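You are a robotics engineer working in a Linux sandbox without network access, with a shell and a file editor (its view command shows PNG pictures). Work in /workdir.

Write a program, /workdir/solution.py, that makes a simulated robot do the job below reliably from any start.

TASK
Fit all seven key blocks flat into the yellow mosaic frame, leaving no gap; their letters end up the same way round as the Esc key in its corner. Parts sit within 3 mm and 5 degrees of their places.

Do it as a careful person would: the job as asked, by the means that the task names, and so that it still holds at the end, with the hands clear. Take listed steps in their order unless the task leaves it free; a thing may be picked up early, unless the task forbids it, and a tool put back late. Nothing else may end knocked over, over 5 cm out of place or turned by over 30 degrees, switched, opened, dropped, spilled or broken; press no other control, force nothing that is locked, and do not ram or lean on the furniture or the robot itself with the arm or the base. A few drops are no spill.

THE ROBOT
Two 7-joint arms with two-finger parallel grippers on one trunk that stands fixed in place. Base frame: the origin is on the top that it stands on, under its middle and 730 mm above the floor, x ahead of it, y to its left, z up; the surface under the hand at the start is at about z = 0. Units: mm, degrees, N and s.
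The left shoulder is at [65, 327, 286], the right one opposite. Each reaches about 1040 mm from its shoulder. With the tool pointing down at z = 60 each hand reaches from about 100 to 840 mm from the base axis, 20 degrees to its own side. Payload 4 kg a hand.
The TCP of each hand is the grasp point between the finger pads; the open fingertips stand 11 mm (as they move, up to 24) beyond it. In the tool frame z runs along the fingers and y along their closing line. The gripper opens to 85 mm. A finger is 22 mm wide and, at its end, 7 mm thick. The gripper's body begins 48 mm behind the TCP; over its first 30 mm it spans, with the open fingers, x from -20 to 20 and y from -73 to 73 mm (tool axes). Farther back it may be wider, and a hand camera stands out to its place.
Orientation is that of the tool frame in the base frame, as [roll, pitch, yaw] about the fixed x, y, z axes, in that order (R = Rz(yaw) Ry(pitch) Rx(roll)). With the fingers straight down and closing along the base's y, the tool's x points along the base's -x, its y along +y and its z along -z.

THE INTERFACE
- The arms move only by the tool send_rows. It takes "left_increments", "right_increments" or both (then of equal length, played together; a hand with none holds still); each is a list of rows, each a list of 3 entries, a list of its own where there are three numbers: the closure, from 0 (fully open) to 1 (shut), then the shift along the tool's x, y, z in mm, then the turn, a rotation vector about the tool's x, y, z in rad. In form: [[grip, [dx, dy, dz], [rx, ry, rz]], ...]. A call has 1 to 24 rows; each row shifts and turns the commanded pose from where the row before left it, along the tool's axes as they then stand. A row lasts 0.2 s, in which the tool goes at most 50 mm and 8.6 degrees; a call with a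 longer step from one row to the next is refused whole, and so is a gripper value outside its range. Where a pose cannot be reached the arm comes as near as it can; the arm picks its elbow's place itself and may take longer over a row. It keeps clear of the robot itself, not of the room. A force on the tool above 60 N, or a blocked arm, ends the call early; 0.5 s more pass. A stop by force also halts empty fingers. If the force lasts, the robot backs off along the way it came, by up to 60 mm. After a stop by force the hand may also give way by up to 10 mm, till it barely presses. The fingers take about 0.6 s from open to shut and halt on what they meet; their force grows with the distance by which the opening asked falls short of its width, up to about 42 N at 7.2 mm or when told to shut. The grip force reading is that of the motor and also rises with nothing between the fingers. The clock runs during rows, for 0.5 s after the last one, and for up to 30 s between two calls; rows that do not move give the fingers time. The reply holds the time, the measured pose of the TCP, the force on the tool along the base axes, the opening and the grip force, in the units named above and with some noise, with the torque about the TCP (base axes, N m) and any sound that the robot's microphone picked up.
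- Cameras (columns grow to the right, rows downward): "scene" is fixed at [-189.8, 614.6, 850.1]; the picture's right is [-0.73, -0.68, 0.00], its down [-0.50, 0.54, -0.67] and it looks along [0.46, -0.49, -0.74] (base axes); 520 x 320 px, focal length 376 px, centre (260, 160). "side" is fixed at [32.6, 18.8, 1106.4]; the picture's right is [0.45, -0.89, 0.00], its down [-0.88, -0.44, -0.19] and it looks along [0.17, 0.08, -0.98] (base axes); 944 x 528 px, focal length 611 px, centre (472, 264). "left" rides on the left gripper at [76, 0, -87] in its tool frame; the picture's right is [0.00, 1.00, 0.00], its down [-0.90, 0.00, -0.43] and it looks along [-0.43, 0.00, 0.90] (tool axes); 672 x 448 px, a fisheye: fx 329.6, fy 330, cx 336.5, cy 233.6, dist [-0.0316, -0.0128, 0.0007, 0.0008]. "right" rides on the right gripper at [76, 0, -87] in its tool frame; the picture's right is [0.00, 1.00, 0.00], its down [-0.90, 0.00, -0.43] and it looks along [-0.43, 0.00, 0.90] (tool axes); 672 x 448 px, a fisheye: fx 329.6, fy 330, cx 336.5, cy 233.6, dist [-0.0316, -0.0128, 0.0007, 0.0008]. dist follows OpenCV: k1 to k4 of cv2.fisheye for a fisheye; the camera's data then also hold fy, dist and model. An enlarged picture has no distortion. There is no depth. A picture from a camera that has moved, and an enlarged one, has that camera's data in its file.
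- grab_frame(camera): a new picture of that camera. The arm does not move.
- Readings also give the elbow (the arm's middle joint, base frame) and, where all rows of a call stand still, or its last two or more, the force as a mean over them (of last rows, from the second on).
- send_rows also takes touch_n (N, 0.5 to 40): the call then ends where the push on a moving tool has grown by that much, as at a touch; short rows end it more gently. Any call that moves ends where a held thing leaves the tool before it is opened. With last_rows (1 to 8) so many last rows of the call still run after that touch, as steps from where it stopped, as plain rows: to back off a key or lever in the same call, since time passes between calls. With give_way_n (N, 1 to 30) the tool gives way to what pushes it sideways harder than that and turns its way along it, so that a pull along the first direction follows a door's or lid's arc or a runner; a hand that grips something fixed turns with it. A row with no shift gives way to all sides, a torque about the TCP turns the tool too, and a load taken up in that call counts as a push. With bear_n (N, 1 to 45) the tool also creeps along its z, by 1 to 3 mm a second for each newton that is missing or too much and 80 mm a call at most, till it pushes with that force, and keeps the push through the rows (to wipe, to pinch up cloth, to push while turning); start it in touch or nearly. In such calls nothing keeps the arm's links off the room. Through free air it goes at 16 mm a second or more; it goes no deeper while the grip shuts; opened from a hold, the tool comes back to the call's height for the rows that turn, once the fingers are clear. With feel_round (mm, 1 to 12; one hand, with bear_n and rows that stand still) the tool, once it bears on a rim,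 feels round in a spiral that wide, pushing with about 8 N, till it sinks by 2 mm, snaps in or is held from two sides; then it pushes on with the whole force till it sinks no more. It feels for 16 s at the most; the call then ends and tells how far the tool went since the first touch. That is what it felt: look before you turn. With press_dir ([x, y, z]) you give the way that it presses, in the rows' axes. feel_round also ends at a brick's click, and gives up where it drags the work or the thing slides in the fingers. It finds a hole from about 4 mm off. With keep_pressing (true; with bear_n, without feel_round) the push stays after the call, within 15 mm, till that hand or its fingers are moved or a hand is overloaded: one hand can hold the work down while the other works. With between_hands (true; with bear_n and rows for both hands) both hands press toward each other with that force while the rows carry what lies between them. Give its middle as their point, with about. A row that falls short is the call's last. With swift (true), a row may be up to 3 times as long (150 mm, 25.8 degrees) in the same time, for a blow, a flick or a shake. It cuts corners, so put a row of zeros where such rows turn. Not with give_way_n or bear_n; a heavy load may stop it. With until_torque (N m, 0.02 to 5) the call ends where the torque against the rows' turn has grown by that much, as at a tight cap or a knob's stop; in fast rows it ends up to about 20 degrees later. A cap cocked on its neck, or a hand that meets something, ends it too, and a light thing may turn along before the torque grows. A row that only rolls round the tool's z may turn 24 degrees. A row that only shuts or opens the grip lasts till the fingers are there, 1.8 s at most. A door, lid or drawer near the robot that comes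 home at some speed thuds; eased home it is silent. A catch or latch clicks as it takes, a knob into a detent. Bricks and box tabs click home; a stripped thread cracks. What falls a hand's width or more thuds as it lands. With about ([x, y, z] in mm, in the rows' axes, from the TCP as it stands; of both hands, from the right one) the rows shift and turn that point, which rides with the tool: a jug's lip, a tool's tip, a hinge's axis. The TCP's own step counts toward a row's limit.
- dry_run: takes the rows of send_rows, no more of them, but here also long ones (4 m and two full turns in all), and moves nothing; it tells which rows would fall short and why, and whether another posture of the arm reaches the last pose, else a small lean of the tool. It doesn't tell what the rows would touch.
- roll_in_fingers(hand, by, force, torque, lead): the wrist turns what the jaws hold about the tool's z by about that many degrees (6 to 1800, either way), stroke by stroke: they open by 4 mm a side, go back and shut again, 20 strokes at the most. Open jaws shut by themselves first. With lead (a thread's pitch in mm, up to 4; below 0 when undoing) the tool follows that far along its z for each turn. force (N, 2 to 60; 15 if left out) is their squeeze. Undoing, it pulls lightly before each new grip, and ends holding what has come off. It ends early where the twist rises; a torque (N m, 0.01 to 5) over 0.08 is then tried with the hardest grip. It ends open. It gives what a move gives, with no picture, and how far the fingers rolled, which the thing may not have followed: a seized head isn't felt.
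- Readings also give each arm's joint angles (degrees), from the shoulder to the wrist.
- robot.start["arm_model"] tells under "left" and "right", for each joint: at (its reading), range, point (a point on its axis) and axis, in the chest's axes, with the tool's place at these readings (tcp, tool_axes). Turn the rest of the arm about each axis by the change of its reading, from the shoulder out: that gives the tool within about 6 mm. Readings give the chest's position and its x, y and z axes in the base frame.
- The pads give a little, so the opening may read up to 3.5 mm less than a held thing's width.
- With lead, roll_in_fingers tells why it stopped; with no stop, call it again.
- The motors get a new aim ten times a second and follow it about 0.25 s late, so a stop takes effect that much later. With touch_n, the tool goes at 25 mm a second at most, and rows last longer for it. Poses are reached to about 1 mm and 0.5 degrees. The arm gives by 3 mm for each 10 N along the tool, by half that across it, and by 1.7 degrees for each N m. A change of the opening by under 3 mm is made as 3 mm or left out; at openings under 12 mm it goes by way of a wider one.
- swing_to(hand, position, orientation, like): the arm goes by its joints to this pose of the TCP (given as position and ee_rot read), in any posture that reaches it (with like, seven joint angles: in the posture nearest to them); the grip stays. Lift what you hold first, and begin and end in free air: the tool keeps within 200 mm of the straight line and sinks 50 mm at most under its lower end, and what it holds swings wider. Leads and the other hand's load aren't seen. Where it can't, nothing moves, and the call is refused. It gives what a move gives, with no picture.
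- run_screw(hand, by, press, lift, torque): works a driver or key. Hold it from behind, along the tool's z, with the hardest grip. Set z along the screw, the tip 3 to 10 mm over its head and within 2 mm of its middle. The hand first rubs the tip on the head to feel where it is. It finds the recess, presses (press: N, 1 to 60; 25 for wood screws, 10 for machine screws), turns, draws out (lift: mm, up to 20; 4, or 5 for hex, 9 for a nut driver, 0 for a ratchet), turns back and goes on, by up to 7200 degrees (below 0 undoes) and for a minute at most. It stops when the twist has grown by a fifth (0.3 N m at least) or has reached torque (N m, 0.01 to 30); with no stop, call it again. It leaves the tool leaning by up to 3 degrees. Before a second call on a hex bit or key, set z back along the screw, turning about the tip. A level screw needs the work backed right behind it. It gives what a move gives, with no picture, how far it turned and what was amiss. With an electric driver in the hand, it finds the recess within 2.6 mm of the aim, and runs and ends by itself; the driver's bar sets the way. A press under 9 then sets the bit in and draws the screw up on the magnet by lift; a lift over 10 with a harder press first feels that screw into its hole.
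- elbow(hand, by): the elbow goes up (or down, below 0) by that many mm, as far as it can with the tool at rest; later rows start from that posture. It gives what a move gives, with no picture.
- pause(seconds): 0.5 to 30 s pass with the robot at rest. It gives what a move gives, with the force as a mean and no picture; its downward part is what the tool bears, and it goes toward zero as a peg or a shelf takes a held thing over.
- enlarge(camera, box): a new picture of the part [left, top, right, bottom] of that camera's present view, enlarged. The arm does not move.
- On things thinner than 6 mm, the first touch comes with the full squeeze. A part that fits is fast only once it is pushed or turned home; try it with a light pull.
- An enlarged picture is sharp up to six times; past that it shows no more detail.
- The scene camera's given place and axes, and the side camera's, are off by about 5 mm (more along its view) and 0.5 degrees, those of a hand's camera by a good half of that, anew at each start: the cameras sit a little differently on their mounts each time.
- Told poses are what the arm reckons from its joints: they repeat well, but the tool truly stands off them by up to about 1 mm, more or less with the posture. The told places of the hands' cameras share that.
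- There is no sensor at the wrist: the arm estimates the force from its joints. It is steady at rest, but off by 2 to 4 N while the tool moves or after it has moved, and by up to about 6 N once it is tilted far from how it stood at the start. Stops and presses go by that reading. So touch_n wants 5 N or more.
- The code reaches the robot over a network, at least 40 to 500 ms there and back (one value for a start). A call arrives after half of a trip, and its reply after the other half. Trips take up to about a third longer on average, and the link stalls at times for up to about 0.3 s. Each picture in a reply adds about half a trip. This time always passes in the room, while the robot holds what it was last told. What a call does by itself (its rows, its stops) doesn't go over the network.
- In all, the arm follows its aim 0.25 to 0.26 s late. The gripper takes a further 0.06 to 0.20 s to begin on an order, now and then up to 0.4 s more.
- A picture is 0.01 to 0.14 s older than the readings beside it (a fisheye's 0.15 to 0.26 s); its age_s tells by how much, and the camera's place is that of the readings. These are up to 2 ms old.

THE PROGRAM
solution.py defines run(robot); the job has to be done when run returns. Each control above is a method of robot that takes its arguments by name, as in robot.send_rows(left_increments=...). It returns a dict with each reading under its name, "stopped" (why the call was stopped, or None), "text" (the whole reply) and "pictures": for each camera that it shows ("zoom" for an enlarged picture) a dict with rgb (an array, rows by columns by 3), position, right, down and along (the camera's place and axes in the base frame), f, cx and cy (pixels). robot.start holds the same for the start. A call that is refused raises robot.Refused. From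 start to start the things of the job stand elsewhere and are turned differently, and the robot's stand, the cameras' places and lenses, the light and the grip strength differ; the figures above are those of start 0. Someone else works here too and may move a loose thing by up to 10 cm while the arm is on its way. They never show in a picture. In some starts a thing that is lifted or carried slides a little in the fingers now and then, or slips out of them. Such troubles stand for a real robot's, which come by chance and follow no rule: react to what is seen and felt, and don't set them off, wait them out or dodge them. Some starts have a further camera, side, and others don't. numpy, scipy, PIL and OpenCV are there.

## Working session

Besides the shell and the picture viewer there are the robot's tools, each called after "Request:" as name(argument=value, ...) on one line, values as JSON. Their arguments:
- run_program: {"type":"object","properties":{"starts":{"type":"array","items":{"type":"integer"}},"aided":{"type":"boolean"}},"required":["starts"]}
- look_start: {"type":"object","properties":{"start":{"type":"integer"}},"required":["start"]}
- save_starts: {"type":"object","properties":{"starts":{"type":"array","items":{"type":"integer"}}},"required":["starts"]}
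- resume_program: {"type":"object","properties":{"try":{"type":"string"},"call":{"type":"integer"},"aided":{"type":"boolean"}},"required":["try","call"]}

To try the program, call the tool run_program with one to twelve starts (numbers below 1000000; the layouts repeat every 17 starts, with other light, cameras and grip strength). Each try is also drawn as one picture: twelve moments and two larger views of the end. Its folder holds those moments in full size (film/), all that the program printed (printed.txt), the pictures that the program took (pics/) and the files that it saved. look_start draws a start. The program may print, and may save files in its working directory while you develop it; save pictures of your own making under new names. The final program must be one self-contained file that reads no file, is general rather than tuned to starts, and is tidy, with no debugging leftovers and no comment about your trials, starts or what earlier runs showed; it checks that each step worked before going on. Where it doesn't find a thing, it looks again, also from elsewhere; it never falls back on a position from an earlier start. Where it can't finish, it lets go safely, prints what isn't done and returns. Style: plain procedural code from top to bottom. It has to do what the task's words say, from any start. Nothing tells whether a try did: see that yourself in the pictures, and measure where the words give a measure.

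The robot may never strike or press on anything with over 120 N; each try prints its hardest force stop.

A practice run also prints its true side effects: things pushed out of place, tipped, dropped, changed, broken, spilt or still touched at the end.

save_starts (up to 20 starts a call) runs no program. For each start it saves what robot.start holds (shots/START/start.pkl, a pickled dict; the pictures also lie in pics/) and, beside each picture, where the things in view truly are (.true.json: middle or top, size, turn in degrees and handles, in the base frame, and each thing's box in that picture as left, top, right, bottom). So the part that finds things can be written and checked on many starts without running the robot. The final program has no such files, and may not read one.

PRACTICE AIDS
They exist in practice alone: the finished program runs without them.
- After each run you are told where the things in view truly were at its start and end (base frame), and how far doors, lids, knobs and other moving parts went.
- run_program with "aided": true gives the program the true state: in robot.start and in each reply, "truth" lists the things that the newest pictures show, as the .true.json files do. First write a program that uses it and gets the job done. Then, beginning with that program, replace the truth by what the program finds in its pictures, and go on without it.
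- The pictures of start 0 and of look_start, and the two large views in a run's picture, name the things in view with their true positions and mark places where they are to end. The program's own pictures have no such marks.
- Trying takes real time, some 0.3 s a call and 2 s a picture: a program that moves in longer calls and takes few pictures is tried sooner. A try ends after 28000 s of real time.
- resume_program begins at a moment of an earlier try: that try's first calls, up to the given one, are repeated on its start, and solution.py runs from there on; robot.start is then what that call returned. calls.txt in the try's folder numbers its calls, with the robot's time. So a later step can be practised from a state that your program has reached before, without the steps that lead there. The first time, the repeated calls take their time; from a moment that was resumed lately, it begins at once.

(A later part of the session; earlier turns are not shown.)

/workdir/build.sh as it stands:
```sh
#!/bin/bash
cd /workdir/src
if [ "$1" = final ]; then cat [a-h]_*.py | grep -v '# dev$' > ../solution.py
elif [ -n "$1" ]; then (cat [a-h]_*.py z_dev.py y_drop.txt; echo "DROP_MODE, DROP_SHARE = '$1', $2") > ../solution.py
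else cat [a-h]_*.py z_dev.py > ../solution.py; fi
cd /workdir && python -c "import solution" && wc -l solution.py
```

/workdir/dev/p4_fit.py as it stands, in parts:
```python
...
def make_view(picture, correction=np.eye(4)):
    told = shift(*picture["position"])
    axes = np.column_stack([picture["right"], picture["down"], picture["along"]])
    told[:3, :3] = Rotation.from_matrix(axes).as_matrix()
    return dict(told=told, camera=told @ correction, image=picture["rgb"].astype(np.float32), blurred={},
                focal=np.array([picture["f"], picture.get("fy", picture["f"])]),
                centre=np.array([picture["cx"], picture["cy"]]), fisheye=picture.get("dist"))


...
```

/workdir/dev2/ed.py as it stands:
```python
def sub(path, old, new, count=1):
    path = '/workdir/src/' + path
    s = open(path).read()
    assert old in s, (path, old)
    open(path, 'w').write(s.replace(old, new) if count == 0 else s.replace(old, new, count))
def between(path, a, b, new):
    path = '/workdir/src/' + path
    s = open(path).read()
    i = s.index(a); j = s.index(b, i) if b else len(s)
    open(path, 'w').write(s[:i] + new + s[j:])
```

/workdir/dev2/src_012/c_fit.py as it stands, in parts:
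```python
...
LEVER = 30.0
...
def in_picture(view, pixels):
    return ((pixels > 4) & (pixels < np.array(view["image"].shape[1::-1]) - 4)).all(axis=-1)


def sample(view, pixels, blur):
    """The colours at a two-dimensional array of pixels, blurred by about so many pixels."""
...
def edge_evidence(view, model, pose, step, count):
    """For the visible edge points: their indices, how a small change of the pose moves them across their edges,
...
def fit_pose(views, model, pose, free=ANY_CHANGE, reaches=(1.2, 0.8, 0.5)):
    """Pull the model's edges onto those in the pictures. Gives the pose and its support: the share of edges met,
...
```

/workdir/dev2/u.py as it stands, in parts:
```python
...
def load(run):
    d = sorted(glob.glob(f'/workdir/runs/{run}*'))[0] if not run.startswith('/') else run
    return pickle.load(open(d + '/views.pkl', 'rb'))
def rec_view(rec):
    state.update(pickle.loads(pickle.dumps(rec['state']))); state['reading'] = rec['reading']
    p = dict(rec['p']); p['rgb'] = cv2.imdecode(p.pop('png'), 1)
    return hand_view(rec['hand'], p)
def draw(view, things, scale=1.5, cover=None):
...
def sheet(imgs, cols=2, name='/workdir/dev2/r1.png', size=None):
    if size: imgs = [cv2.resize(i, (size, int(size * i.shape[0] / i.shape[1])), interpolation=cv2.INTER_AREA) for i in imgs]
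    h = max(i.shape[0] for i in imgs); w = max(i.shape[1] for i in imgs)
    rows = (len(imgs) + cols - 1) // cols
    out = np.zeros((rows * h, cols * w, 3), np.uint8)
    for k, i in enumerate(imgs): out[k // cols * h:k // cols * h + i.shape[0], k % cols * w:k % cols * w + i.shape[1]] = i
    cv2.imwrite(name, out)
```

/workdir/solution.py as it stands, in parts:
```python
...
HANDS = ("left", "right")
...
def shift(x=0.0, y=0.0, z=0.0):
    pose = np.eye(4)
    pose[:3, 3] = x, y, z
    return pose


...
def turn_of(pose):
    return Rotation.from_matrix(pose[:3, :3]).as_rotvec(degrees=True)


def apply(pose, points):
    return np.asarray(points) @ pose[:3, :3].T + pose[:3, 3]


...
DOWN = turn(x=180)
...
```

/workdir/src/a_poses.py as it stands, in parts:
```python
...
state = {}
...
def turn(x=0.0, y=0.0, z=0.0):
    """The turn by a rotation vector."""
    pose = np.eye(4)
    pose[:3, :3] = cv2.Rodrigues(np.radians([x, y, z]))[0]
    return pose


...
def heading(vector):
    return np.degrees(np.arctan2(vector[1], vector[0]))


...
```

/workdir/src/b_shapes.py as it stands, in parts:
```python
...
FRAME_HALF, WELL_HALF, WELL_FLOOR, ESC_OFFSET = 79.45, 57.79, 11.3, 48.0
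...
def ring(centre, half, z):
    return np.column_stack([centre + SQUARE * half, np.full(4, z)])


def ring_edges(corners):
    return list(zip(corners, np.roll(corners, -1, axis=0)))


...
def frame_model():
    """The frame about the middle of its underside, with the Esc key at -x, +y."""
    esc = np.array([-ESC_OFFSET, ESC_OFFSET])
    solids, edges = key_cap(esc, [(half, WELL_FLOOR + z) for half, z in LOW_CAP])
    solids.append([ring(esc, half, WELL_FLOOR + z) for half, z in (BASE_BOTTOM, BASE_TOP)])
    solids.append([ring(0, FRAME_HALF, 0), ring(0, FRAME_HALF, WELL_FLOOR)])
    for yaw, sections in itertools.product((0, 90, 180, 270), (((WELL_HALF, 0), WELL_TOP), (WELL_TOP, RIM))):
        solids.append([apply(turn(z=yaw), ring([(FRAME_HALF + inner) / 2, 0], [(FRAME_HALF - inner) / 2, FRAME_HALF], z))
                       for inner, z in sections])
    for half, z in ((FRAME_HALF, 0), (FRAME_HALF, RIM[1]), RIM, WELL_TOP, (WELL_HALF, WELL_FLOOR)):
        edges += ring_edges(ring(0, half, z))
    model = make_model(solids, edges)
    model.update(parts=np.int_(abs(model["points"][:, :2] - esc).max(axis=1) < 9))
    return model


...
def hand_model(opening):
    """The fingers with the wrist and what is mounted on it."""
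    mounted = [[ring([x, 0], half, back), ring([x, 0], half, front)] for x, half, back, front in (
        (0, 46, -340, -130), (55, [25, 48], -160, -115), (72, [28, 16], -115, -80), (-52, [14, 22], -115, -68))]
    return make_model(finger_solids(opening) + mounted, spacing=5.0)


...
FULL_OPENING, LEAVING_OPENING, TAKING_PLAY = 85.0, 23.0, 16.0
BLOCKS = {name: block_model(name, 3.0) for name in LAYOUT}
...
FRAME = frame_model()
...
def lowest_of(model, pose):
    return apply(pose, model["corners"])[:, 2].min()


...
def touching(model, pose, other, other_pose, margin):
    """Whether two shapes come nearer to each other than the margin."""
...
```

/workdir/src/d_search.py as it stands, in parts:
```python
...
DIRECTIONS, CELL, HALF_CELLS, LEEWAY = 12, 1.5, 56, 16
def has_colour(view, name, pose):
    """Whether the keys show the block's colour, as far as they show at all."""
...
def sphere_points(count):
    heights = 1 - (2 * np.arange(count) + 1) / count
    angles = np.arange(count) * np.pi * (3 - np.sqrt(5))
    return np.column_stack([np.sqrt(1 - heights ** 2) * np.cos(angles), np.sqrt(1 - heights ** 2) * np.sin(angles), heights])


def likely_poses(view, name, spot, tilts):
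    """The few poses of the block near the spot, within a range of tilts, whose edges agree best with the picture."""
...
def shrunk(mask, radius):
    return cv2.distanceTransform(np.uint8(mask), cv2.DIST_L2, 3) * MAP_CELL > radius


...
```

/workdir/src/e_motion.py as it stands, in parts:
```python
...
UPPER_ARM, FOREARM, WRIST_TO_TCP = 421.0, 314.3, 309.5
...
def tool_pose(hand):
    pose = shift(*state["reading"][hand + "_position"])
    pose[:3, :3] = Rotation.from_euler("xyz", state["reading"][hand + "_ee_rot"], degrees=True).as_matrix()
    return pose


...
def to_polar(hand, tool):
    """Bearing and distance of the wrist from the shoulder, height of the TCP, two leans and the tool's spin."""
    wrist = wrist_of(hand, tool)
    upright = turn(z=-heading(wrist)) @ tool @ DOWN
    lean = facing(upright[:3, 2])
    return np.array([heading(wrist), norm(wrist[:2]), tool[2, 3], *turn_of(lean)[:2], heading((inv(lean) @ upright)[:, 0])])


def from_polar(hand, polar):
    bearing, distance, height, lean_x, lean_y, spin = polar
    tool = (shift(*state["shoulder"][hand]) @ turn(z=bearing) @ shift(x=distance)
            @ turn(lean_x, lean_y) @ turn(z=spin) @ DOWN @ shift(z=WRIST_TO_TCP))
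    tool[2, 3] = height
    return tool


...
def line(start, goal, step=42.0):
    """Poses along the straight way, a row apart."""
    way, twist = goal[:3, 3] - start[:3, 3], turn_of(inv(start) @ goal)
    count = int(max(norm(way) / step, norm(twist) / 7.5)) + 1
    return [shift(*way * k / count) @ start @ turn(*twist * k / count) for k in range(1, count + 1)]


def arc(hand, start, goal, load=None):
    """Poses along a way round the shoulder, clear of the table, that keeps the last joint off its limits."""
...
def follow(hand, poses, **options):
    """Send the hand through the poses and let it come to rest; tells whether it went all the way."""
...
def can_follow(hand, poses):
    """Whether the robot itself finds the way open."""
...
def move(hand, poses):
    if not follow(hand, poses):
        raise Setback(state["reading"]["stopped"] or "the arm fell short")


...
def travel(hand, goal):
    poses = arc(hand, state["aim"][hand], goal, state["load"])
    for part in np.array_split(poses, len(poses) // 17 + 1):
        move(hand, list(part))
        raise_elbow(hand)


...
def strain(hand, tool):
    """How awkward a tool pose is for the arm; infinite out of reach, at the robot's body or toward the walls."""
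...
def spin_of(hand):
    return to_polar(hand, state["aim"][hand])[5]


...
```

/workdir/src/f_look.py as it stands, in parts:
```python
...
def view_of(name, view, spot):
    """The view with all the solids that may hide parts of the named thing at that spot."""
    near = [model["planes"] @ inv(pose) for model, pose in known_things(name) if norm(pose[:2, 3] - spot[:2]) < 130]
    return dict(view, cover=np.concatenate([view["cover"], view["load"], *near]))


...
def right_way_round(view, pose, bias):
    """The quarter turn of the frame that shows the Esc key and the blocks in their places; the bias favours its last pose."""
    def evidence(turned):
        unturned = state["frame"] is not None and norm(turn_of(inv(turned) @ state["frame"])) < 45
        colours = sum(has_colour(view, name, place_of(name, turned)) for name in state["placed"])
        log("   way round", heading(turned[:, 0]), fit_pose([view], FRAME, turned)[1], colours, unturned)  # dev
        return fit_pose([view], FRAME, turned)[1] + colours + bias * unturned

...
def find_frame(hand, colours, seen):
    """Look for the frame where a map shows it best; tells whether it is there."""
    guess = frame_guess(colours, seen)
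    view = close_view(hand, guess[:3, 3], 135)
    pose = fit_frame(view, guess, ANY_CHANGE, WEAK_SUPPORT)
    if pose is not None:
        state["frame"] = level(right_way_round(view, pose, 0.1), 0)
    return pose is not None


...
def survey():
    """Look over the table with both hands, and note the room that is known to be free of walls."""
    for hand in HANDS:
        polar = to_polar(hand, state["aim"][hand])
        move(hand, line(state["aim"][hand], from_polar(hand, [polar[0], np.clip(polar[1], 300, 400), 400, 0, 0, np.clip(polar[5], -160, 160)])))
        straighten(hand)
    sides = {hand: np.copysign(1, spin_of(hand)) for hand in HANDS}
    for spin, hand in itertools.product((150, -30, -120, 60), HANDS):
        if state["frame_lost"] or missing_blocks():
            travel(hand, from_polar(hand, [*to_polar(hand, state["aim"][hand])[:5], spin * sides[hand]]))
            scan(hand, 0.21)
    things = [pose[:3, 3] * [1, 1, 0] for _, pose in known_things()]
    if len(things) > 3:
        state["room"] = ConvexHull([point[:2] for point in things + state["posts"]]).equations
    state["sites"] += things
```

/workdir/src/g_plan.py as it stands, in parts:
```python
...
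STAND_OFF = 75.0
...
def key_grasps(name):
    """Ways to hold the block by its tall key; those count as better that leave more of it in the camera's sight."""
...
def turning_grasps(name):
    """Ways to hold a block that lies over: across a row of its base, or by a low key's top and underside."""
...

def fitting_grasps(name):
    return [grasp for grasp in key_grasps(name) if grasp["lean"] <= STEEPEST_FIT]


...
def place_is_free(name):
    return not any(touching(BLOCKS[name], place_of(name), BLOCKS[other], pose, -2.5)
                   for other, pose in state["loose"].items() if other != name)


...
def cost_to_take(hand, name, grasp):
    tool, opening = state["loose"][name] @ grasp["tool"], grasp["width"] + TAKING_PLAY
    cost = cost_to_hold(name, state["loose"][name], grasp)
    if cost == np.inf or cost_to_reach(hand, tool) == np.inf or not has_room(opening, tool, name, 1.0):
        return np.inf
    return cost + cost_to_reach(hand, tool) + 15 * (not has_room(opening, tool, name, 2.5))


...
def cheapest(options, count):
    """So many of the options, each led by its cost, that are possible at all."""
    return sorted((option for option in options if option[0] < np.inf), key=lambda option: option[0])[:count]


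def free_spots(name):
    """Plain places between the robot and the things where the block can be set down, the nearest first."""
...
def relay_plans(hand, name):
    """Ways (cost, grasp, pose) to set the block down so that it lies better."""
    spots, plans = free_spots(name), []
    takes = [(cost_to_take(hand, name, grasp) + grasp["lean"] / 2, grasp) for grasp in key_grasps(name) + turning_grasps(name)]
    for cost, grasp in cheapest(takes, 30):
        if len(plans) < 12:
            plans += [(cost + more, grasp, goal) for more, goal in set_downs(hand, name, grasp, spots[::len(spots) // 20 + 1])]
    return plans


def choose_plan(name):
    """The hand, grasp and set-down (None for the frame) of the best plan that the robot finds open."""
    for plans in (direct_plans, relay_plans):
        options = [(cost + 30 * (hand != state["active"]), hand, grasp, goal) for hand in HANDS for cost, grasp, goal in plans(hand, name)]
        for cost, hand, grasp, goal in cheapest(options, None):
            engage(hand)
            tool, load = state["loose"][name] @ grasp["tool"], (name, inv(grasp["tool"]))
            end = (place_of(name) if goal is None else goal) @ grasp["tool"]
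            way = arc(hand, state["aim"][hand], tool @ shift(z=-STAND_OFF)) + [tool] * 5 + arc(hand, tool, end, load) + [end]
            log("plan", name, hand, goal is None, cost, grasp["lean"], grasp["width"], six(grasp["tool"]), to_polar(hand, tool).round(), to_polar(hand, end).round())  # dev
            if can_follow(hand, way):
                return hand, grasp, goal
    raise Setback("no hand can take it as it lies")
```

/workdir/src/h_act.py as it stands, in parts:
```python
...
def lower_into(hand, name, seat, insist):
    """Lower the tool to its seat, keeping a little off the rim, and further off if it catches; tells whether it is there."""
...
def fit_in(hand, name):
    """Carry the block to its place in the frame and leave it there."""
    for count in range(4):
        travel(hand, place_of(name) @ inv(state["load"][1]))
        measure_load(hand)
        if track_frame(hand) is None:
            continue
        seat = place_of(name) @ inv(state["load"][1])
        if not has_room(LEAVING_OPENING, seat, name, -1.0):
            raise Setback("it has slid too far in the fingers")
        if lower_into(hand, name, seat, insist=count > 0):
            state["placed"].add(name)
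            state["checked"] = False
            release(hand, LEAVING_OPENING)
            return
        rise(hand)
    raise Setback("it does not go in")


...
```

```bash
cd /workdir; grep -v "try\|elbow\|dry\|  > " runs/018_start14/log.txt | awk '/SHIFT blue/{p=1} p' | head -42 | cut -c1-140
```

```text
117.3 SHIFT blue 40
123.2 PIC 16 fit_in/measure_load/close_view
123.2 held blue 0.65 [-0.63  1.52  1.58  0.04 -0.01 -0.64] -1.58
123.2 PIC 17 fit_in/track_frame/close_view
123.2 frame 0.07 [-5.54  2.83 -3.38  0.    0.    0.38]
123.2 PIC 18 fit_in/track_frame/wide_view
123.2 PIC 19 track_frame/find_frame/close_view
123.2 frame 0.72 [-1.29 -0.83  0.19 -0.06 -0.01  3.91]
123.2    way round 78.91 0.70 0 False
123.2    way round 168.91 0.40 0 False
123.2    way round -101.09 0.38 0 False
123.2    way round -11.09 0.52 0 True
131.5 PIC 20 fit_in/measure_load/close_view
131.5 held blue 0.65 [-1.4  -0.44  0.49  0.02  0.02  0.12] -0.49
131.5 PIC 21 fit_in/track_frame/close_view
131.5 frame 0.68 [ 0.14 -0.15 -0.23  0.    0.   -0.02]
138.7 touch [  0.02   0.47 -17.63  -0.14   0.11  -0.33]
138.7 touch [  0.02   0.47 -17.63  -0.14   0.11  -0.33]
157.8 touch [ -1.27   4.61 -17.43   0.06   0.21  -0.23]
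160.8 PIC 22 fit_in/measure_load/close_view
160.8 held blue 0.71 [ 0.29 -0.31 -0.21 -0.03  0.56  0.26] 0.19
160.8 PIC 23 fit_in/track_frame/close_view
160.8 frame 0.69 [ 0.07  0.03 -0.3   0.    0.   -0.03]
167.9 touch [ -1.09   1.57 -17.53   0.13   0.57  -0.09]
167.9 touch [ -1.09   1.57 -17.53   0.13   0.57  -0.09]
187.0 touch [  1.58   1.13 -17.66   0.03  -0.13  -0.29]
190.0 PIC 24 fit_in/measure_load/close_view
190.0 held blue 0.73 [ 0.09 -0.07 -0.4   0.    0.26  0.02] 0.39
190.0 PIC 25 fit_in/track_frame/close_view
190.0 frame 0.67 [-0.17 -0.16  0.09  0.    0.    0.01]
196.8 touch [ -0.63   1.17 -18.33  -0.17  -0.27   0.23]
196.8 touch [ -0.63   1.17 -18.33  -0.17  -0.27   0.23]
215.9 touch [  1.34   4.85 -17.86  -0.07   0.43   0.13]
217.2 SETBACK move_block (blue) it does not go in
237.3 PIC 26 move_block/look_at/close_view
240.1 PIC 27 move_block/look_at/close_view
240.1 found blue 0.69 [ 325.16 -273.07   11.86] ([ 323.68 -274.45   12.04] -0.01 0.36)
240.1 stereo blue 0.57 [ 1.05  0.03  1.03 -0.2  -0.12 -0.04] 1.79 0.18
240.1 plan blue right True -24.98 0 15.80 [  3.5   0.   44.8 180.    0.    0. ] [ 12. 277.  46.   0.  -0. -12.] [ 61. 592.  56.   0.   0.  1
249.0 PIC 28 move_block/take/close_view
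249.0 last look blue 0.74 [ 0.27 -0.4  -0.    0.    0.    0.01]
263.5 PIC 29 fit_in/measure_load/close_view
```

```bash
cd /workdir; python - <<'E'
import sys; sys.path.insert(0,'dev2')
from ed import *
sub('f_look.py','''    def evidence(turned):
''','''    view = view_of("frame", view, pose[:3, 3])

    def evidence(turned):
''')
sub('h_act.py','''        if lower_into(hand, name, seat, insist=count > 0):
            state["placed"].add(name)
            state["checked"] = False
''','''        state["checked"] = False
        if lower_into(hand, name, seat, insist=count > 0):
            state["placed"].add(name)
''')
E
./build.sh; cd dev2; python - <<'E'
from u import *
S.log=lambda *a: print(*[round(float(x),2) if isinstance(x,(float,np.floating)) else x for x in a[1:]],end=' | ') if 'way' in a[0] else None
for d in sorted(glob.glob('/workdir/runs/018*')):
    for r in load(d):
        if r['tag']=='track_frame/find_frame/close_view':
            v=rec_view(r); R=load(d); i=[k for k,x in enumerate(R) if x['reading']['clock']==r['reading']['clock']][-1]
            pose=R[i+1]['state']['frame']; p=right_way_round(v,pose,0.1); print('->',round(heading(p[:,0])))
E
```

```text
1490 solution.py
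88.12 0.69 1 True | 178.12 0.47 0 False | -91.88 0.48 0 False | -1.88 0.65 0 False | -> 88
88.03 0.73 4 True | 178.03 0.73 1 False | -91.97 0.5 0 False | -1.97 0.62 0 False | -> 88
87.99 0.61 6 True | 177.99 0.48 0 False | -92.01 0.6 1 False | -2.01 0.57 2 False | -> 88
-24.01 0.67 0 True | 65.99 0.5 0 False | 155.99 0.47 0 False | -114.01 0.45 0 False | -> -24
-24.06 0.71 2 True | 65.94 0.54 0 False | 155.94 0.6 0 False | -114.06 0.69 0 False | -> -24
-23.66 0.62 3 True | 66.34 0.47 0 False | 156.34 0.43 0 False | -113.66 0.6 0 False | -> -24
-23.6 0.6 5 True | 66.4 0.62 3 False | 156.4 0.56 3 False | -113.6 0.53 2 False | -> -24
-23.63 0.56 6 True | 66.37 0.41 1 False | 156.37 0.52 2 False | -113.63 0.42 3 False | -> -24
78.91 0.72 0 False | 168.91 0.41 0 False | -101.09 0.4 0 False | -11.09 0.54 0 True | -> 79
-11.2 0.64 0 False | 78.8 0.49 0 True | 168.8 0.52 0 False | -101.2 0.45 0 False | -> -11
-11.22 0.63 1 True | 78.78 0.44 0 False | 168.78 0.69 1 False | -101.22 0.44 0 False | -> -11
-11.55 0.6 2 True | 78.45 0.63 0 False | 168.45 0.39 0 False | -101.55 0.38 0 False | -> -12
-11.42 0.62 0 True | 78.58 0.38 0 False | 168.58 0.66 0 False | -101.42 0.42 0 False | -> -11
-11.31 0.65 1 True | 78.69 0.49 0 False | 168.69 0.45 0 False | -101.31 0.57 0 False | -> -11
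-11.72 0.67 3 True | 78.28 0.43 1 False | 168.28 0.66 1 False | -101.72 0.66 1 False | -> -12
```

```bash
cd /workdir/dev2; python - <<'E'
from u import *
R=load('018_start14'); v=rec_view(R[19]); pose=R[20]['state']['frame']
p1=fit_pose([view_of('frame',v,pose[:3,3])],FRAME,pose)[0]
sheet([draw(v,[(FRAME,p,(255,0,255),'frame')],1) for p in (p1,p1@turn(z=-90))],2,size=700)
E
```

```text
(no output)
```

View /workdir/dev2/r1.png

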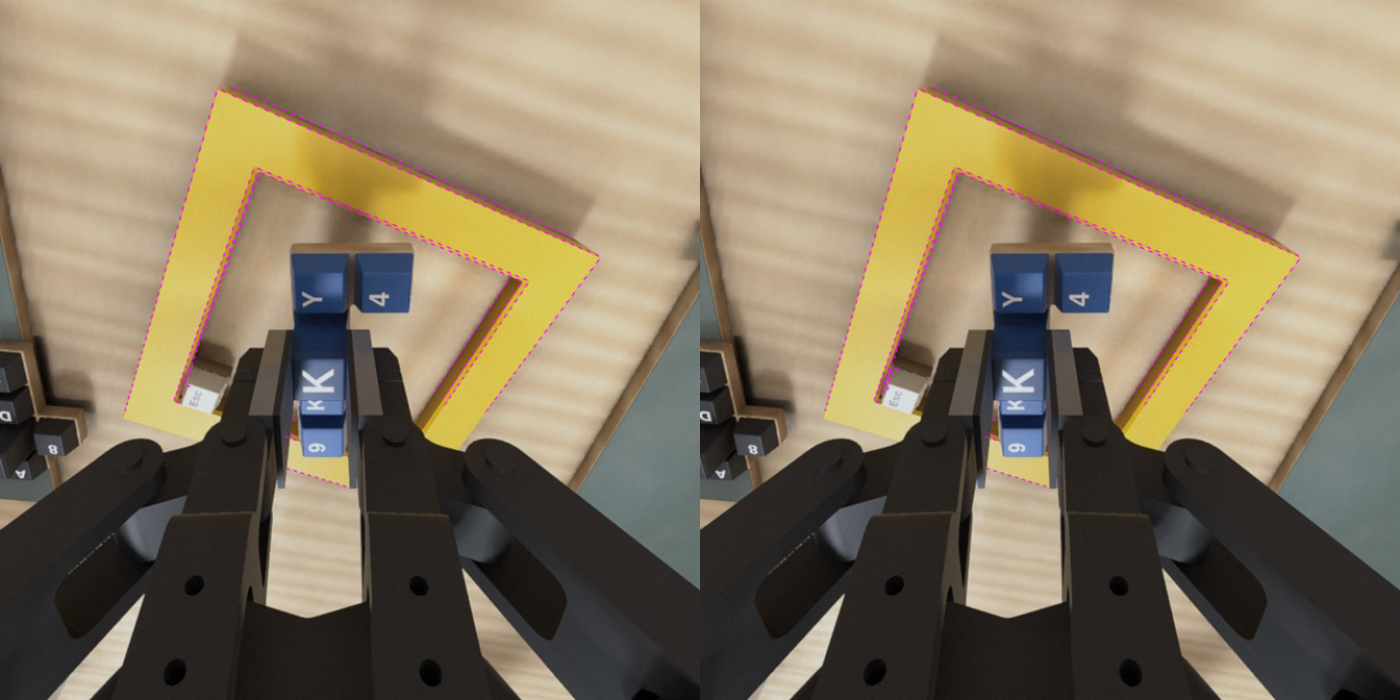

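```bash
cd /workdir; sed -i 's/right_way_round(view, pose, 0.1)/right_way_round(view, pose, 0.25)/' src/f_look.py; ./build.sh final; awk 'length>125{n++} length>135{m++} END{print n, m}' solution.py; awk 'length>125{print NR": "length}' solution.py | tr '\n' ' '; python -m pyflakes solution.py 2>&1 | head; python - <<'E'
import ast,re
s=open('/workdir/solution.py').read(); t=ast.parse(s)
names=[n.name for n in t.body if isinstance(n,ast.FunctionDef)]+[x.id for n in t.body if isinstance(n,ast.Assign) for tg in n.targets for x in ast.walk(tg) if isinstance(x,ast.Name)]
print([n for n in names if len(re.findall(r'\b'+n+r'\b',s))<2])
for f in t.body:
    if isinstance(f,ast.FunctionDef):
        st={x.id for x in ast.walk(f) if isinstance(x,ast.Name) and isinstance(x.ctx,ast.Store)}|{a.arg for a in f.args.args}
        ld={x.id for x in ast.walk(f) if isinstance(x,ast.Name) and isinstance(x.ctx,ast.Load)}
        if st-ld-{'_'}: print(f.name, st-ld-{'_'})
print(re.findall(r'.*\b(?:log|show|keep)\(.*',s))
E
```

```text
1438 solution.py
17 3
126: 127 314: 132 428: 129 509: 129 756: 128 757: 127 823: 126 875: 133 897: 127 983: 144 1068: 132 1138: 136 1146: 127 1153: 127 1156: 127 1163: 139 1415: 126 
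python3.13: No module named pyflakes
['run']
[]
```

```bash
cd /workdir/src; for f in [a-h]_*.py; do awk -v f=$f 'length>120 && !/# dev$/{print f":"NR": "$0}' $f; done
```

```text
b_shapes.py:45:         edges = [edge for lower, upper in solids for edge in ring_edges(lower) + ring_edges(upper) + list(zip(lower, upper))]
b_shapes.py:52:                 points=np.array(points), tangents=np.array(tangents), probes=np.vstack([points, np.mean(solids, axis=(1, 2))]))
b_shapes.py:76:         paint += [sum(edge) / 2 for z in range(13, int(sections[-1][1]), 7) for edge in ring_edges(ring(centre, 8.2, z))]
b_shapes.py:78:     model.update(keys=keys, paint=np.array(paint), parts=norm(model["points"][:, None, :2] - keys, axis=2).argmin(axis=1))
b_shapes.py:89:         solids.append([apply(turn(z=yaw), ring([(FRAME_HALF + inner) / 2, 0], [(FRAME_HALF - inner) / 2, FRAME_HALF], z))
b_shapes.py:111:         solids.append([ring([0, side * (near + far) / 2], [half, (far - near) / 2], z) for half, near, far, z in sections])
c_fit.py:19:     told[:3, :3] = Rotation.from_matrix(np.column_stack([picture["right"], picture["down"], picture["along"]])).as_matrix()
c_fit.py:90:     return index, np.hstack([pull, np.cross(points - middle, pull) / LEVER]), norm(colours[:, 4:] - colours[:, :-4], axis=2) / light
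c_fit.py:95:     index, slopes, contrast = map(np.concatenate, zip(*(edge_evidence(view, model, pose, step, count) for view in views)))
d_search.py:35:     maps = [strength * np.exp(-5 - 5 * np.cos(np.arctan2(sine, cosine) - 2 * np.pi * k / DIRECTIONS)) for k in range(DIRECTIONS)]
d_search.py:43:     return np.column_stack([np.sqrt(1 - heights ** 2) * np.cos(angles), np.sqrt(1 - heights ** 2) * np.sin(angles), heights])
d_search.py:116:     return sample(view, pixels, 0.7), shrunk(in_picture(view, pixels) & (rays[..., 2] > 0.62 * norm(rays, axis=2)) & ~fingers, 6)
e_motion.py:24:     raised = heading([wrist[2], norm(wrist[:2])]) - heading([UPPER_ARM + FOREARM * np.cos(elbow), FOREARM * np.sin(elbow)])
e_motion.py:38:     return np.array([heading(wrist), norm(wrist[:2]), tool[2, 3], *turn_of(lean)[:2], heading((inv(lean) @ upright)[:, 0])])
e_motion.py:78:     return {hand + "_increments": [[closure, step[:3, 3].tolist(), np.radians(turn_of(step)).tolist()] for step in steps]}
e_motion.py:137:     return follow(hand, [pose for pair in zip([tool_pose(hand), *goals], goals) for pose in line(*pair, 4.0)], touch_n=force)
e_motion.py:150:         state["reading"] = state["robot"].swing_to(hand=hand, position=tool[:3, 3].tolist(), orientation=angles.tolist(),
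e_motion.py:184:     for lean, veer, tried in itertools.product((0, 8, -8, 16, -16, 26, -26), (0, 60, -60), (spin, 0, 90, -90, 135, -135)):
e_motion.py:185:         tool = shift(*target) @ turn(z=bearing + veer) @ turn(y=lean) @ turn(z=tried - veer) @ DOWN @ shift(-15, 0, -height)
e_motion.py:213:     options = [from_polar(hand, [bearing, 280, 470, 0, 0, np.clip(spin_of(hand), -135, 135)]) for bearing in range(-60, 61, 15)]
e_motion.py:214:     travel(hand, max(options, key=lambda tool: min(norm(tool[:2, 3] - point[:2]) for point in away_from) - strain(hand, tool)))
f_look.py:68:     """The quarter turn of the frame that shows the Esc key and the blocks in their places; the bias favours its last pose."""
f_look.py:121:         return np.concatenate([guess[:3] / 3, guess[3:6] / 0.4] + [[*error[:3, 3] / 0.5, *turn_of(error) / 0.1] for error in errors])
f_look.py:144:             poses = [pose for pose in likely_poses(sight, name, spot, tilts) + list(expected) if has_colour(sight, name, pose)]
f_look.py:234:         move(hand, line(state["aim"][hand], from_polar(hand, [polar[0], np.clip(polar[1], 300, 400), 400, 0, 0, np.clip(polar[5], -160, 160)])))
g_plan.py:15:     if area < 56 or any(touching(hand_model(width + play), tool, BLOCKS[name], np.eye(4), 1.0) for play in (TAKING_PLAY, 4)):
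g_plan.py:29:     for yaw, lean, offset in itertools.product((0, 90, 180, 270), (0, 10, -10, 20, -20, 30, -30, 60, -60, 75, -75, 90, -90),
g_plan.py:45:         for row, lean, offset, depth in itertools.product(np.unique(cells[:, 0]), range(-165, 166, 15), (0, 7, -7), (1, 6)):
g_plan.py:75:     clearance = min(lowest_of(hand_model(grasp["width"] + play), tool) for play in (0, TAKING_PLAY)) - lowest_of(BLOCKS[name], pose)
g_plan.py:130:     options = [(tilt_of(rest) + cost_to_hold(name, rest, grasp), grasp) for grasp in key_grasps(name) + turning_grasps(name)]
g_plan.py:145:             cost += min(more + 5 * (other != hand) + cost_to_reach(other, site @ rest @ after["tool"]) for more, other, after in onward)
g_plan.py:153:     takes = cheapest(((cost_to_take(hand, name, grasp), grasp) for grasp in fitting_grasps(name) if place_is_free(name)), None)
g_plan.py:160:     takes = [(cost_to_take(hand, name, grasp) + grasp["lean"] / 2, grasp) for grasp in key_grasps(name) + turning_grasps(name)]
g_plan.py:163:             plans += [(cost + more, grasp, goal) for more, goal in set_downs(hand, name, grasp, spots[::len(spots) // 20 + 1])]
g_plan.py:170:         options = [(cost + 30 * (hand != state["active"]), hand, grasp, goal) for hand in HANDS for cost, grasp, goal in plans(hand, name)]
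g_plan.py:175:             way = arc(hand, state["aim"][hand], tool @ shift(z=-STAND_OFF)) + [tool] * 5 + arc(hand, tool, end, load) + [end]
h_act.py:91:     """Lower the tool to its seat, keeping a little off the rim, and further off if it catches; tells whether it is there."""
h_act.py:243:     state["shoulder"] = {hand: np.add(robot.start["chest position"], [*robot.start["arm_model"][hand]["point"][0][:2], 0])
h_act.py:250:     return name in state["loose"] and abs(apply(inv(state["frame"]), state["loose"][name][:3, 3])[:2]).max() < FRAME_HALF + 10
```

```bash
cd /workdir; cp -r src dev2/src_018; python - <<'E'
import sys; sys.path.insert(0,'dev2')
from ed import *
b,c,d,e,f,g,h='b_shapes.py','c_fit.py','d_search.py','e_motion.py','f_look.py','g_plan.py','h_act.py'
sub(b,'''[edge for lower, upper in solids for edge in ring_edges(lower)''','''[edge for lower, upper in solids
                 for edge in ring_edges(lower)''')
sub(b,'''tangents=np.array(tangents), probes=''','''tangents=np.array(tangents),
                probes=''')
sub(b,'''int(sections[-1][1]), 7) for edge''','''int(sections[-1][1]), 7)
                  for edge''')
sub(b,'''    model.update(keys=keys, paint=np.array(paint), parts=norm(model["points"][:, None, :2] - keys, axis=2).argmin(axis=1))
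    return model''','''    nearest_key = norm(model["points"][:, None, :2] - keys, axis=2).argmin(axis=1)
    return dict(model, keys=keys, paint=np.array(paint), parts=nearest_key)''')
sub(b,'''    model.update(parts=np.int_(abs(model["points"][:, :2] - esc).max(axis=1) < 9))
    return model''','''    return dict(model, parts=np.int_(abs(model["points"][:, :2] - esc).max(axis=1) < 9))''')
sub(b,'''        solids.append([apply(turn(z=yaw), ring([(FRAME_HALF + inner) / 2, 0], [(FRAME_HALF - inner) / 2, FRAME_HALF], z))
                       for inner, z in sections])''','''        wall = [ring([(FRAME_HALF + inner) / 2, 0], [(FRAME_HALF - inner) / 2, FRAME_HALF], z) for inner, z in sections]
        solids.append(apply(turn(z=yaw), wall))''')
sub(b,'''(far - near) / 2], z) for half''','''(far - near) / 2], z)
                       for half''')
sub(c,'''    told[:3, :3] = Rotation.from_matrix(np.column_stack([picture["right"], picture["down"], picture["along"]])).as_matrix()''',
'''    axes = np.column_stack([picture["right"], picture["down"], picture["along"]])
    told[:3, :3] = Rotation.from_matrix(axes).as_matrix()''')
sub(c,'''    return index, np.hstack([pull, np.cross(points - middle, pull) / LEVER]), norm(colours[:, 4:] - colours[:, :-4], axis=2) / light''',
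'''    slopes = np.hstack([pull, np.cross(points - middle, pull) / LEVER])
    return index, slopes, norm(colours[:, 4:] - colours[:, :-4], axis=2) / light''')
sub(c,'''    index, slopes, contrast = map(np.concatenate, zip(*(edge_evidence(view, model, pose, step, count) for view in views)))''',
'''    evidence = [edge_evidence(view, model, pose, step, count) for view in views]
    index, slopes, contrast = map(np.concatenate, zip(*evidence))''')
sub(d,'''    maps = [strength * np.exp(-5 - 5 * np.cos(np.arctan2(sine, cosine) - 2 * np.pi * k / DIRECTIONS)) for k in range(DIRECTIONS)]''',
'''    angle = np.arctan2(sine, cosine)
    maps = [strength * np.exp(-5 - 5 * np.cos(angle - 2 * np.pi * k / DIRECTIONS)) for k in range(DIRECTIONS)]''')
sub(d,'''    angles = np.arange(count) * np.pi * (3 - np.sqrt(5))
    return np.column_stack([np.sqrt(1 - heights ** 2) * np.cos(angles), np.sqrt(1 - heights ** 2) * np.sin(angles), heights])''',
'''    radii, angles = np.sqrt(1 - heights ** 2), np.arange(count) * np.pi * (3 - np.sqrt(5))
    return np.column_stack([radii * np.cos(angles), radii * np.sin(angles), heights])''')
sub(d,'''    return sample(view, pixels, 0.7), shrunk(in_picture(view, pixels) & (rays[..., 2] > 0.62 * norm(rays, axis=2)) & ~fingers, 6)''',
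'''    seen = in_picture(view, pixels) & (rays[..., 2] > 0.62 * norm(rays, axis=2)) & ~fingers
    return sample(view, pixels, 0.7), shrunk(seen, 6)''')
sub(e,'''    raised = heading([wrist[2], norm(wrist[:2])]) - heading([UPPER_ARM + FOREARM * np.cos(elbow), FOREARM * np.sin(elbow)])''',
'''    fold = heading([UPPER_ARM + FOREARM * np.cos(elbow), FOREARM * np.sin(elbow)])
    raised = heading([wrist[2], norm(wrist[:2])]) - fold''')
sub(e,'''    return np.array([heading(wrist), norm(wrist[:2]), tool[2, 3], *turn_of(lean)[:2], heading((inv(lean) @ upright)[:, 0])])''',
'''    spin = heading((inv(lean) @ upright)[:, 0])
    return np.array([heading(wrist), norm(wrist[:2]), tool[2, 3], *turn_of(lean)[:2], spin])''')
sub(e,'''    return {hand + "_increments": [[closure, step[:3, 3].tolist(), np.radians(turn_of(step)).tolist()] for step in steps]}''',
'''    rows = [[closure, step[:3, 3].tolist(), np.radians(turn_of(step)).tolist()] for step in steps]
    return {hand + "_increments": rows}''')
sub(e,'''    return follow(hand, [pose for pair in zip([tool_pose(hand), *goals], goals) for pose in line(*pair, 4.0)], touch_n=force)''',
'''    poses = [pose for pair in zip([tool_pose(hand), *goals], goals) for pose in line(*pair, 4.0)]
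    return follow(hand, poses, touch_n=force)''')
sub(e,'''position=tool[:3, 3].tolist(), orientation=angles.tolist(),
                                                   like=''','''position=tool[:3, 3].tolist(),
                                                   orientation=angles.tolist(), like=''')
sub(e,'''    for lean, veer, tried in itertools.product((0, 8, -8, 16, -16, 26, -26), (0, 60, -60), (spin, 0, 90, -90, 135, -135)):
        tool = shift(*target) @ turn(z=bearing + veer) @ turn(y=lean) @ turn(z=tried - veer) @ DOWN @ shift(-15, 0, -height)
''','''    for lean, veer, tried in itertools.product((0, 8, -8, 16, -16, 26, -26), (0, 60, -60),
                                               (spin, 0, 90, -90, 135, -135)):
        attitude = turn(z=bearing + veer) @ turn(y=lean) @ turn(z=tried - veer) @ DOWN
        tool = shift(*target) @ attitude @ shift(-15, 0, -height)
''')
sub(e,'''    options = [from_polar(hand, [bearing, 280, 470, 0, 0, np.clip(spin_of(hand), -135, 135)]) for bearing in range(-60, 61, 15)]
    travel(hand, max(options, key=lambda tool: min(norm(tool[:2, 3] - point[:2]) for point in away_from) - strain(hand, tool)))''',
'''    spin = np.clip(spin_of(hand), -135, 135)
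    options = [from_polar(hand, [bearing, 280, 470, 0, 0, spin]) for bearing in range(-60, 61, 15)]
    merits = [min(norm(tool[:2, 3] - point[:2]) for point in away_from) - strain(hand, tool) for tool in options]
    travel(hand, options[np.argmax(merits)])''')
sub(f,'''"""The quarter turn of the frame that shows the Esc key and the blocks in their places; the bias favours its last pose."""''',
'''"""The quarter turn of the frame that shows the Esc key and the placed blocks; the bias favours its last pose."""''')
sub(f,'''        return np.concatenate([guess[:3] / 3, guess[3:6] / 0.4] + [[*error[:3, 3] / 0.5, *turn_of(error) / 0.1] for error in errors])''',
'''        scaled = [[*error[:3, 3] / 0.5, *turn_of(error) / 0.1] for error in errors]
        return np.concatenate([guess[:3] / 3, guess[3:6] / 0.4] + scaled)''')
sub(f,'''            poses = [pose for pose in likely_poses(sight, name, spot, tilts) + list(expected) if has_colour(sight, name, pose)]''',
'''            poses = likely_poses(sight, name, spot, tilts) + list(expected)
            poses = [pose for pose in poses if has_colour(sight, name, pose)]''')
sub(f,'''        polar = to_polar(hand, state["aim"][hand])
        move(hand, line(state["aim"][hand], from_polar(hand, [polar[0], np.clip(polar[1], 300, 400), 400, 0, 0, np.clip(polar[5], -160, 160)])))''',
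'''        bearing, distance, *_, spin = to_polar(hand, state["aim"][hand])
        lookout = from_polar(hand, [bearing, np.clip(distance, 300, 400), 400, 0, 0, np.clip(spin, -160, 160)])
        move(hand, line(state["aim"][hand], lookout))''')
sub(g,'''    if area < 56 or any(touching(hand_model(width + play), tool, BLOCKS[name], np.eye(4), 1.0) for play in (TAKING_PLAY, 4)):''',
'''    hands = hand_model(width + TAKING_PLAY), hand_model(width + 4)
    if area < 56 or any(touching(model, tool, BLOCKS[name], np.eye(4), 1.0) for model in hands):''')
sub(g,'''    for yaw, lean, offset in itertools.product((0, 90, 180, 270), (0, 10, -10, 20, -20, 30, -30, 60, -60, 75, -75, 90, -90),
                                               (0, 3.5, -3.5, 6, -6)):''','''    leans = 0, 10, -10, 20, -20, 30, -30, 60, -60, 75, -75, 90, -90
    for yaw, lean, offset in itertools.product((0, 90, 180, 270), leans, (0, 3.5, -3.5, 6, -6)):''')
sub(g,'''        for row, lean, offset, depth in itertools.product(np.unique(cells[:, 0]), range(-165, 166, 15), (0, 7, -7), (1, 6)):''',
'''        rows = np.unique(cells[:, 0])
        for row, lean, offset, depth in itertools.product(rows, range(-165, 166, 15), (0, 7, -7), (1, 6)):''')
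sub(g,'''    clearance = min(lowest_of(hand_model(grasp["width"] + play), tool) for play in (0, TAKING_PLAY)) - lowest_of(BLOCKS[name], pose)''',
'''    lowest = min(lowest_of(hand_model(grasp["width"] + play), tool) for play in (0, TAKING_PLAY))
    clearance = lowest - lowest_of(BLOCKS[name], pose)''')
sub(g,'''def fitting_grasps(name):''','''def all_grasps(name):
    return key_grasps(name) + turning_grasps(name)


def fitting_grasps(name):''')
sub(g,'for grasp in key_grasps(name) + turning_grasps(name)]','for grasp in all_grasps(name)]',0)
sub(g,'''site @ rest @ after["tool"]) for more''','''site @ rest @ after["tool"])
                        for more''')
sub(g,'''    takes = cheapest(((cost_to_take(hand, name, grasp), grasp) for grasp in fitting_grasps(name) if place_is_free(name)), None)''',
'''    if not place_is_free(name):
        return []
    takes = cheapest(((cost_to_take(hand, name, grasp), grasp) for grasp in fitting_grasps(name)), None)''')
sub(g,'''    spots, plans = free_spots(name), []
''','''    spots, plans = free_spots(name), []
    spots = spots[::len(spots) // 20 + 1]
''')
sub(g,'grasp, spots[::len(spots) // 20 + 1])]','grasp, spots)]')
sub(g,'''hand, grasp, goal) for hand in HANDS for cost''','''hand, grasp, goal)
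                   for hand in HANDS for cost''')
sub(g,'''            way = arc(hand, state["aim"][hand], tool @ shift(z=-STAND_OFF)) + [tool] * 5 + arc(hand, tool, end, load) + [end]
''','''            way = arc(hand, state["aim"][hand], tool @ shift(z=-STAND_OFF)) + [tool] * 5
''')
sub(g,'if can_follow(hand, way):','if can_follow(hand, way + arc(hand, tool, end, load) + [end]):')
sub(h,'''"""Lower the tool to its seat, keeping a little off the rim, and further off if it catches; tells whether it is there."""''',
'''"""Lower the tool to its seat, a little off the rim, and further off if it catches; tells whether it is there."""''')
sub(h,'''    state["shoulder"] = {hand: np.add(robot.start["chest position"], [*robot.start["arm_model"][hand]["point"][0][:2], 0])
                         for hand in HANDS}''','''    chest, arms = robot.start["chest position"], robot.start["arm_model"]
    state["shoulder"] = {hand: np.add(chest, [*arms[hand]["point"][0][:2], 0]) for hand in HANDS}''')
sub(h,'''    return name in state["loose"] and abs(apply(inv(state["frame"]), state["loose"][name][:3, 3])[:2]).max() < FRAME_HALF + 10''',
'''    """Whether the block lies loose in or on the frame."""
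    pose = state["loose"].get(name)
    return pose is not None and abs((inv(state["frame"]) @ pose)[:2, 3]).max() < FRAME_HALF + 10''')
E
./build.sh final;  awk 'length>120{print NR": "$0}' solution.py; sed -n '/^def ready/,$p' solution.py
```

```text
1471 solution.py
def ready(hand):
    engage(hand)
    state["opening"][hand] = FULL_OPENING
    if hand not in state["correction"]:
        calibrate(hand)


def move_block(name):
    """Bring the block into its place, or else to a spot from which it can be taken there."""
    search(name)
    hand = nearest_hand(middle_of(BLOCKS[name], state["loose"][name]))
    ready(hand)
    look_at(hand, name)
    if is_seated(name, state["loose"][name]):
        del state["loose"][name]
        state["placed"].add(name)
        return
    if not place_is_free(name) and not in_frame(name):
        raise Setback("another block lies in its place")
    hand, grasp, goal = choose_plan(name)
    ready(hand)
    take(hand, name, grasp)
    if goal is None:
        fit_in(hand, name)
    else:
        travel(hand, goal @ grasp["tool"])
        put_down(hand)


def recover():
    """After a setback: put down what is held, and get the working hand open and clear."""
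    hand = state["active"]
    if hand is None:
        return
    if state["load"] is not None and not holds(hand):
        lose(state["load"][0], tool_pose(hand) @ state["load"][1])
        state["load"] = None
    if state["load"] is not None:
        follow(hand, arc(hand, state["aim"][hand], state["taken_from"] @ inv(state["load"][1]), state["load"]))
        put_down(hand)
    else:
        release(hand, np.clip(state["reading"][hand + "_gripper_width"] + 8, KEY_WIDTH + TAKING_PLAY, FULL_OPENING))


def attempt(step, *arguments):
    """Do a step, and recover if it does not work; tells whether it did."""
    try:
        step(*arguments)
        return True
    except (Setback, state["robot"].Refused) as setback:
        print(f"{' '.join([step.__name__, *arguments])}: {setback}")
    for _ in range(3):
        try:
            recover()
            break
        except (Setback, state["robot"].Refused):
            continue
    return False


def start_state(robot):
    key_grasps.cache_clear()
    turning_grasps.cache_clear()
    state.clear()
    state.update(robot=robot, reading=robot.start, active=None, load=None, correction={},
                 frame=None, frame_lost=True, loose={}, placed=set(), last_seen={}, checked=True,
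                 tries=dict.fromkeys(LAYOUT, 0), room=None, plain=np.zeros(MAP_GRID.shape[:2], bool))
    state["aim"] = {hand: tool_pose(hand) for hand in HANDS}
    state["opening"] = {hand: FULL_OPENING for hand in HANDS}
    state["lens"] = {hand: make_view(robot.start["pictures"][hand]) for hand in HANDS}
    state["mount"] = {hand: inv(tool_pose(hand)) @ state["lens"][hand]["told"] for hand in HANDS}
    chest, arms = robot.start["chest position"], robot.start["arm_model"]
    state["shoulder"] = {hand: np.add(chest, [*arms[hand]["point"][0][:2], 0]) for hand in HANDS}
    state["sites"] = [tool_pose(hand)[:3, 3] * [1, 1, 0] for hand in HANDS]
    state["posts"] = [np.zeros(2)] + [shoulder[:2] for shoulder in state["shoulder"].values()]


def in_frame(name):
    """Whether the block lies loose in or on the frame."""
    pose = state["loose"].get(name)
    return pose is not None and abs((inv(state["frame"]) @ pose)[:2, 3]).max() < FRAME_HALF + 10


def run(robot):
    start_state(robot)
    attempt(survey)
    tries = state["tries"]
    if attempt(search):
        while waiting := [name for name in LAYOUT if name not in state["placed"] and tries[name] < MOST_TRIES]:
            name = min(waiting, key=lambda name: (tries[name] // 4, not in_frame(name)))
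            tries[name] += 1
            attempt(move_block, name)
            for _ in range(3):
                if not state["checked"] and attempt(search):
                    attempt(check_mosaic, state["active"])
    if state["active"] is not None:
        attempt(park, state["active"])
    left_over = [name for name in LAYOUT if name not in state["placed"]]
    if left_over:
        print("Not done: these blocks are not in their places:", ", ".join(left_over))
    elif not state["checked"]:
        print("All seven blocks were put in, but the finished mosaic could not be checked.")
    else:
        print("Done: all seven blocks lie flat in the frame.")
```

```bash
cd /workdir && cat build.sh && wc -l solution.py src/* && ls
```

```text
#!/bin/bash
cd /workdir/src
if [ "$1" = final ]; then cat [a-h]_*.py | grep -v '# dev$' > ../solution.py
elif [ -n "$1" ]; then (cat [a-h]_*.py z_dev.py y_drop.txt; echo "DROP_MODE, DROP_SHARE = '$1', $2") > ../solution.py
else cat [a-h]_*.py z_dev.py > ../solution.py; fi
cd /workdir && python -c "import solution" && wc -l solution.py
  1471 solution.py
    74 src/a_poses.py
   153 src/b_shapes.py
   172 src/c_fit.py
   158 src/d_search.py
   222 src/e_motion.py
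   247 src/f_look.py
   191 src/g_plan.py
   275 src/h_act.py
    33 src/y_drop.txt
    31 src/z_dev.py
  3027 total
build.sh
dev
dev2
log.txt
pics
runs
shots
solution.py
src
start0
```

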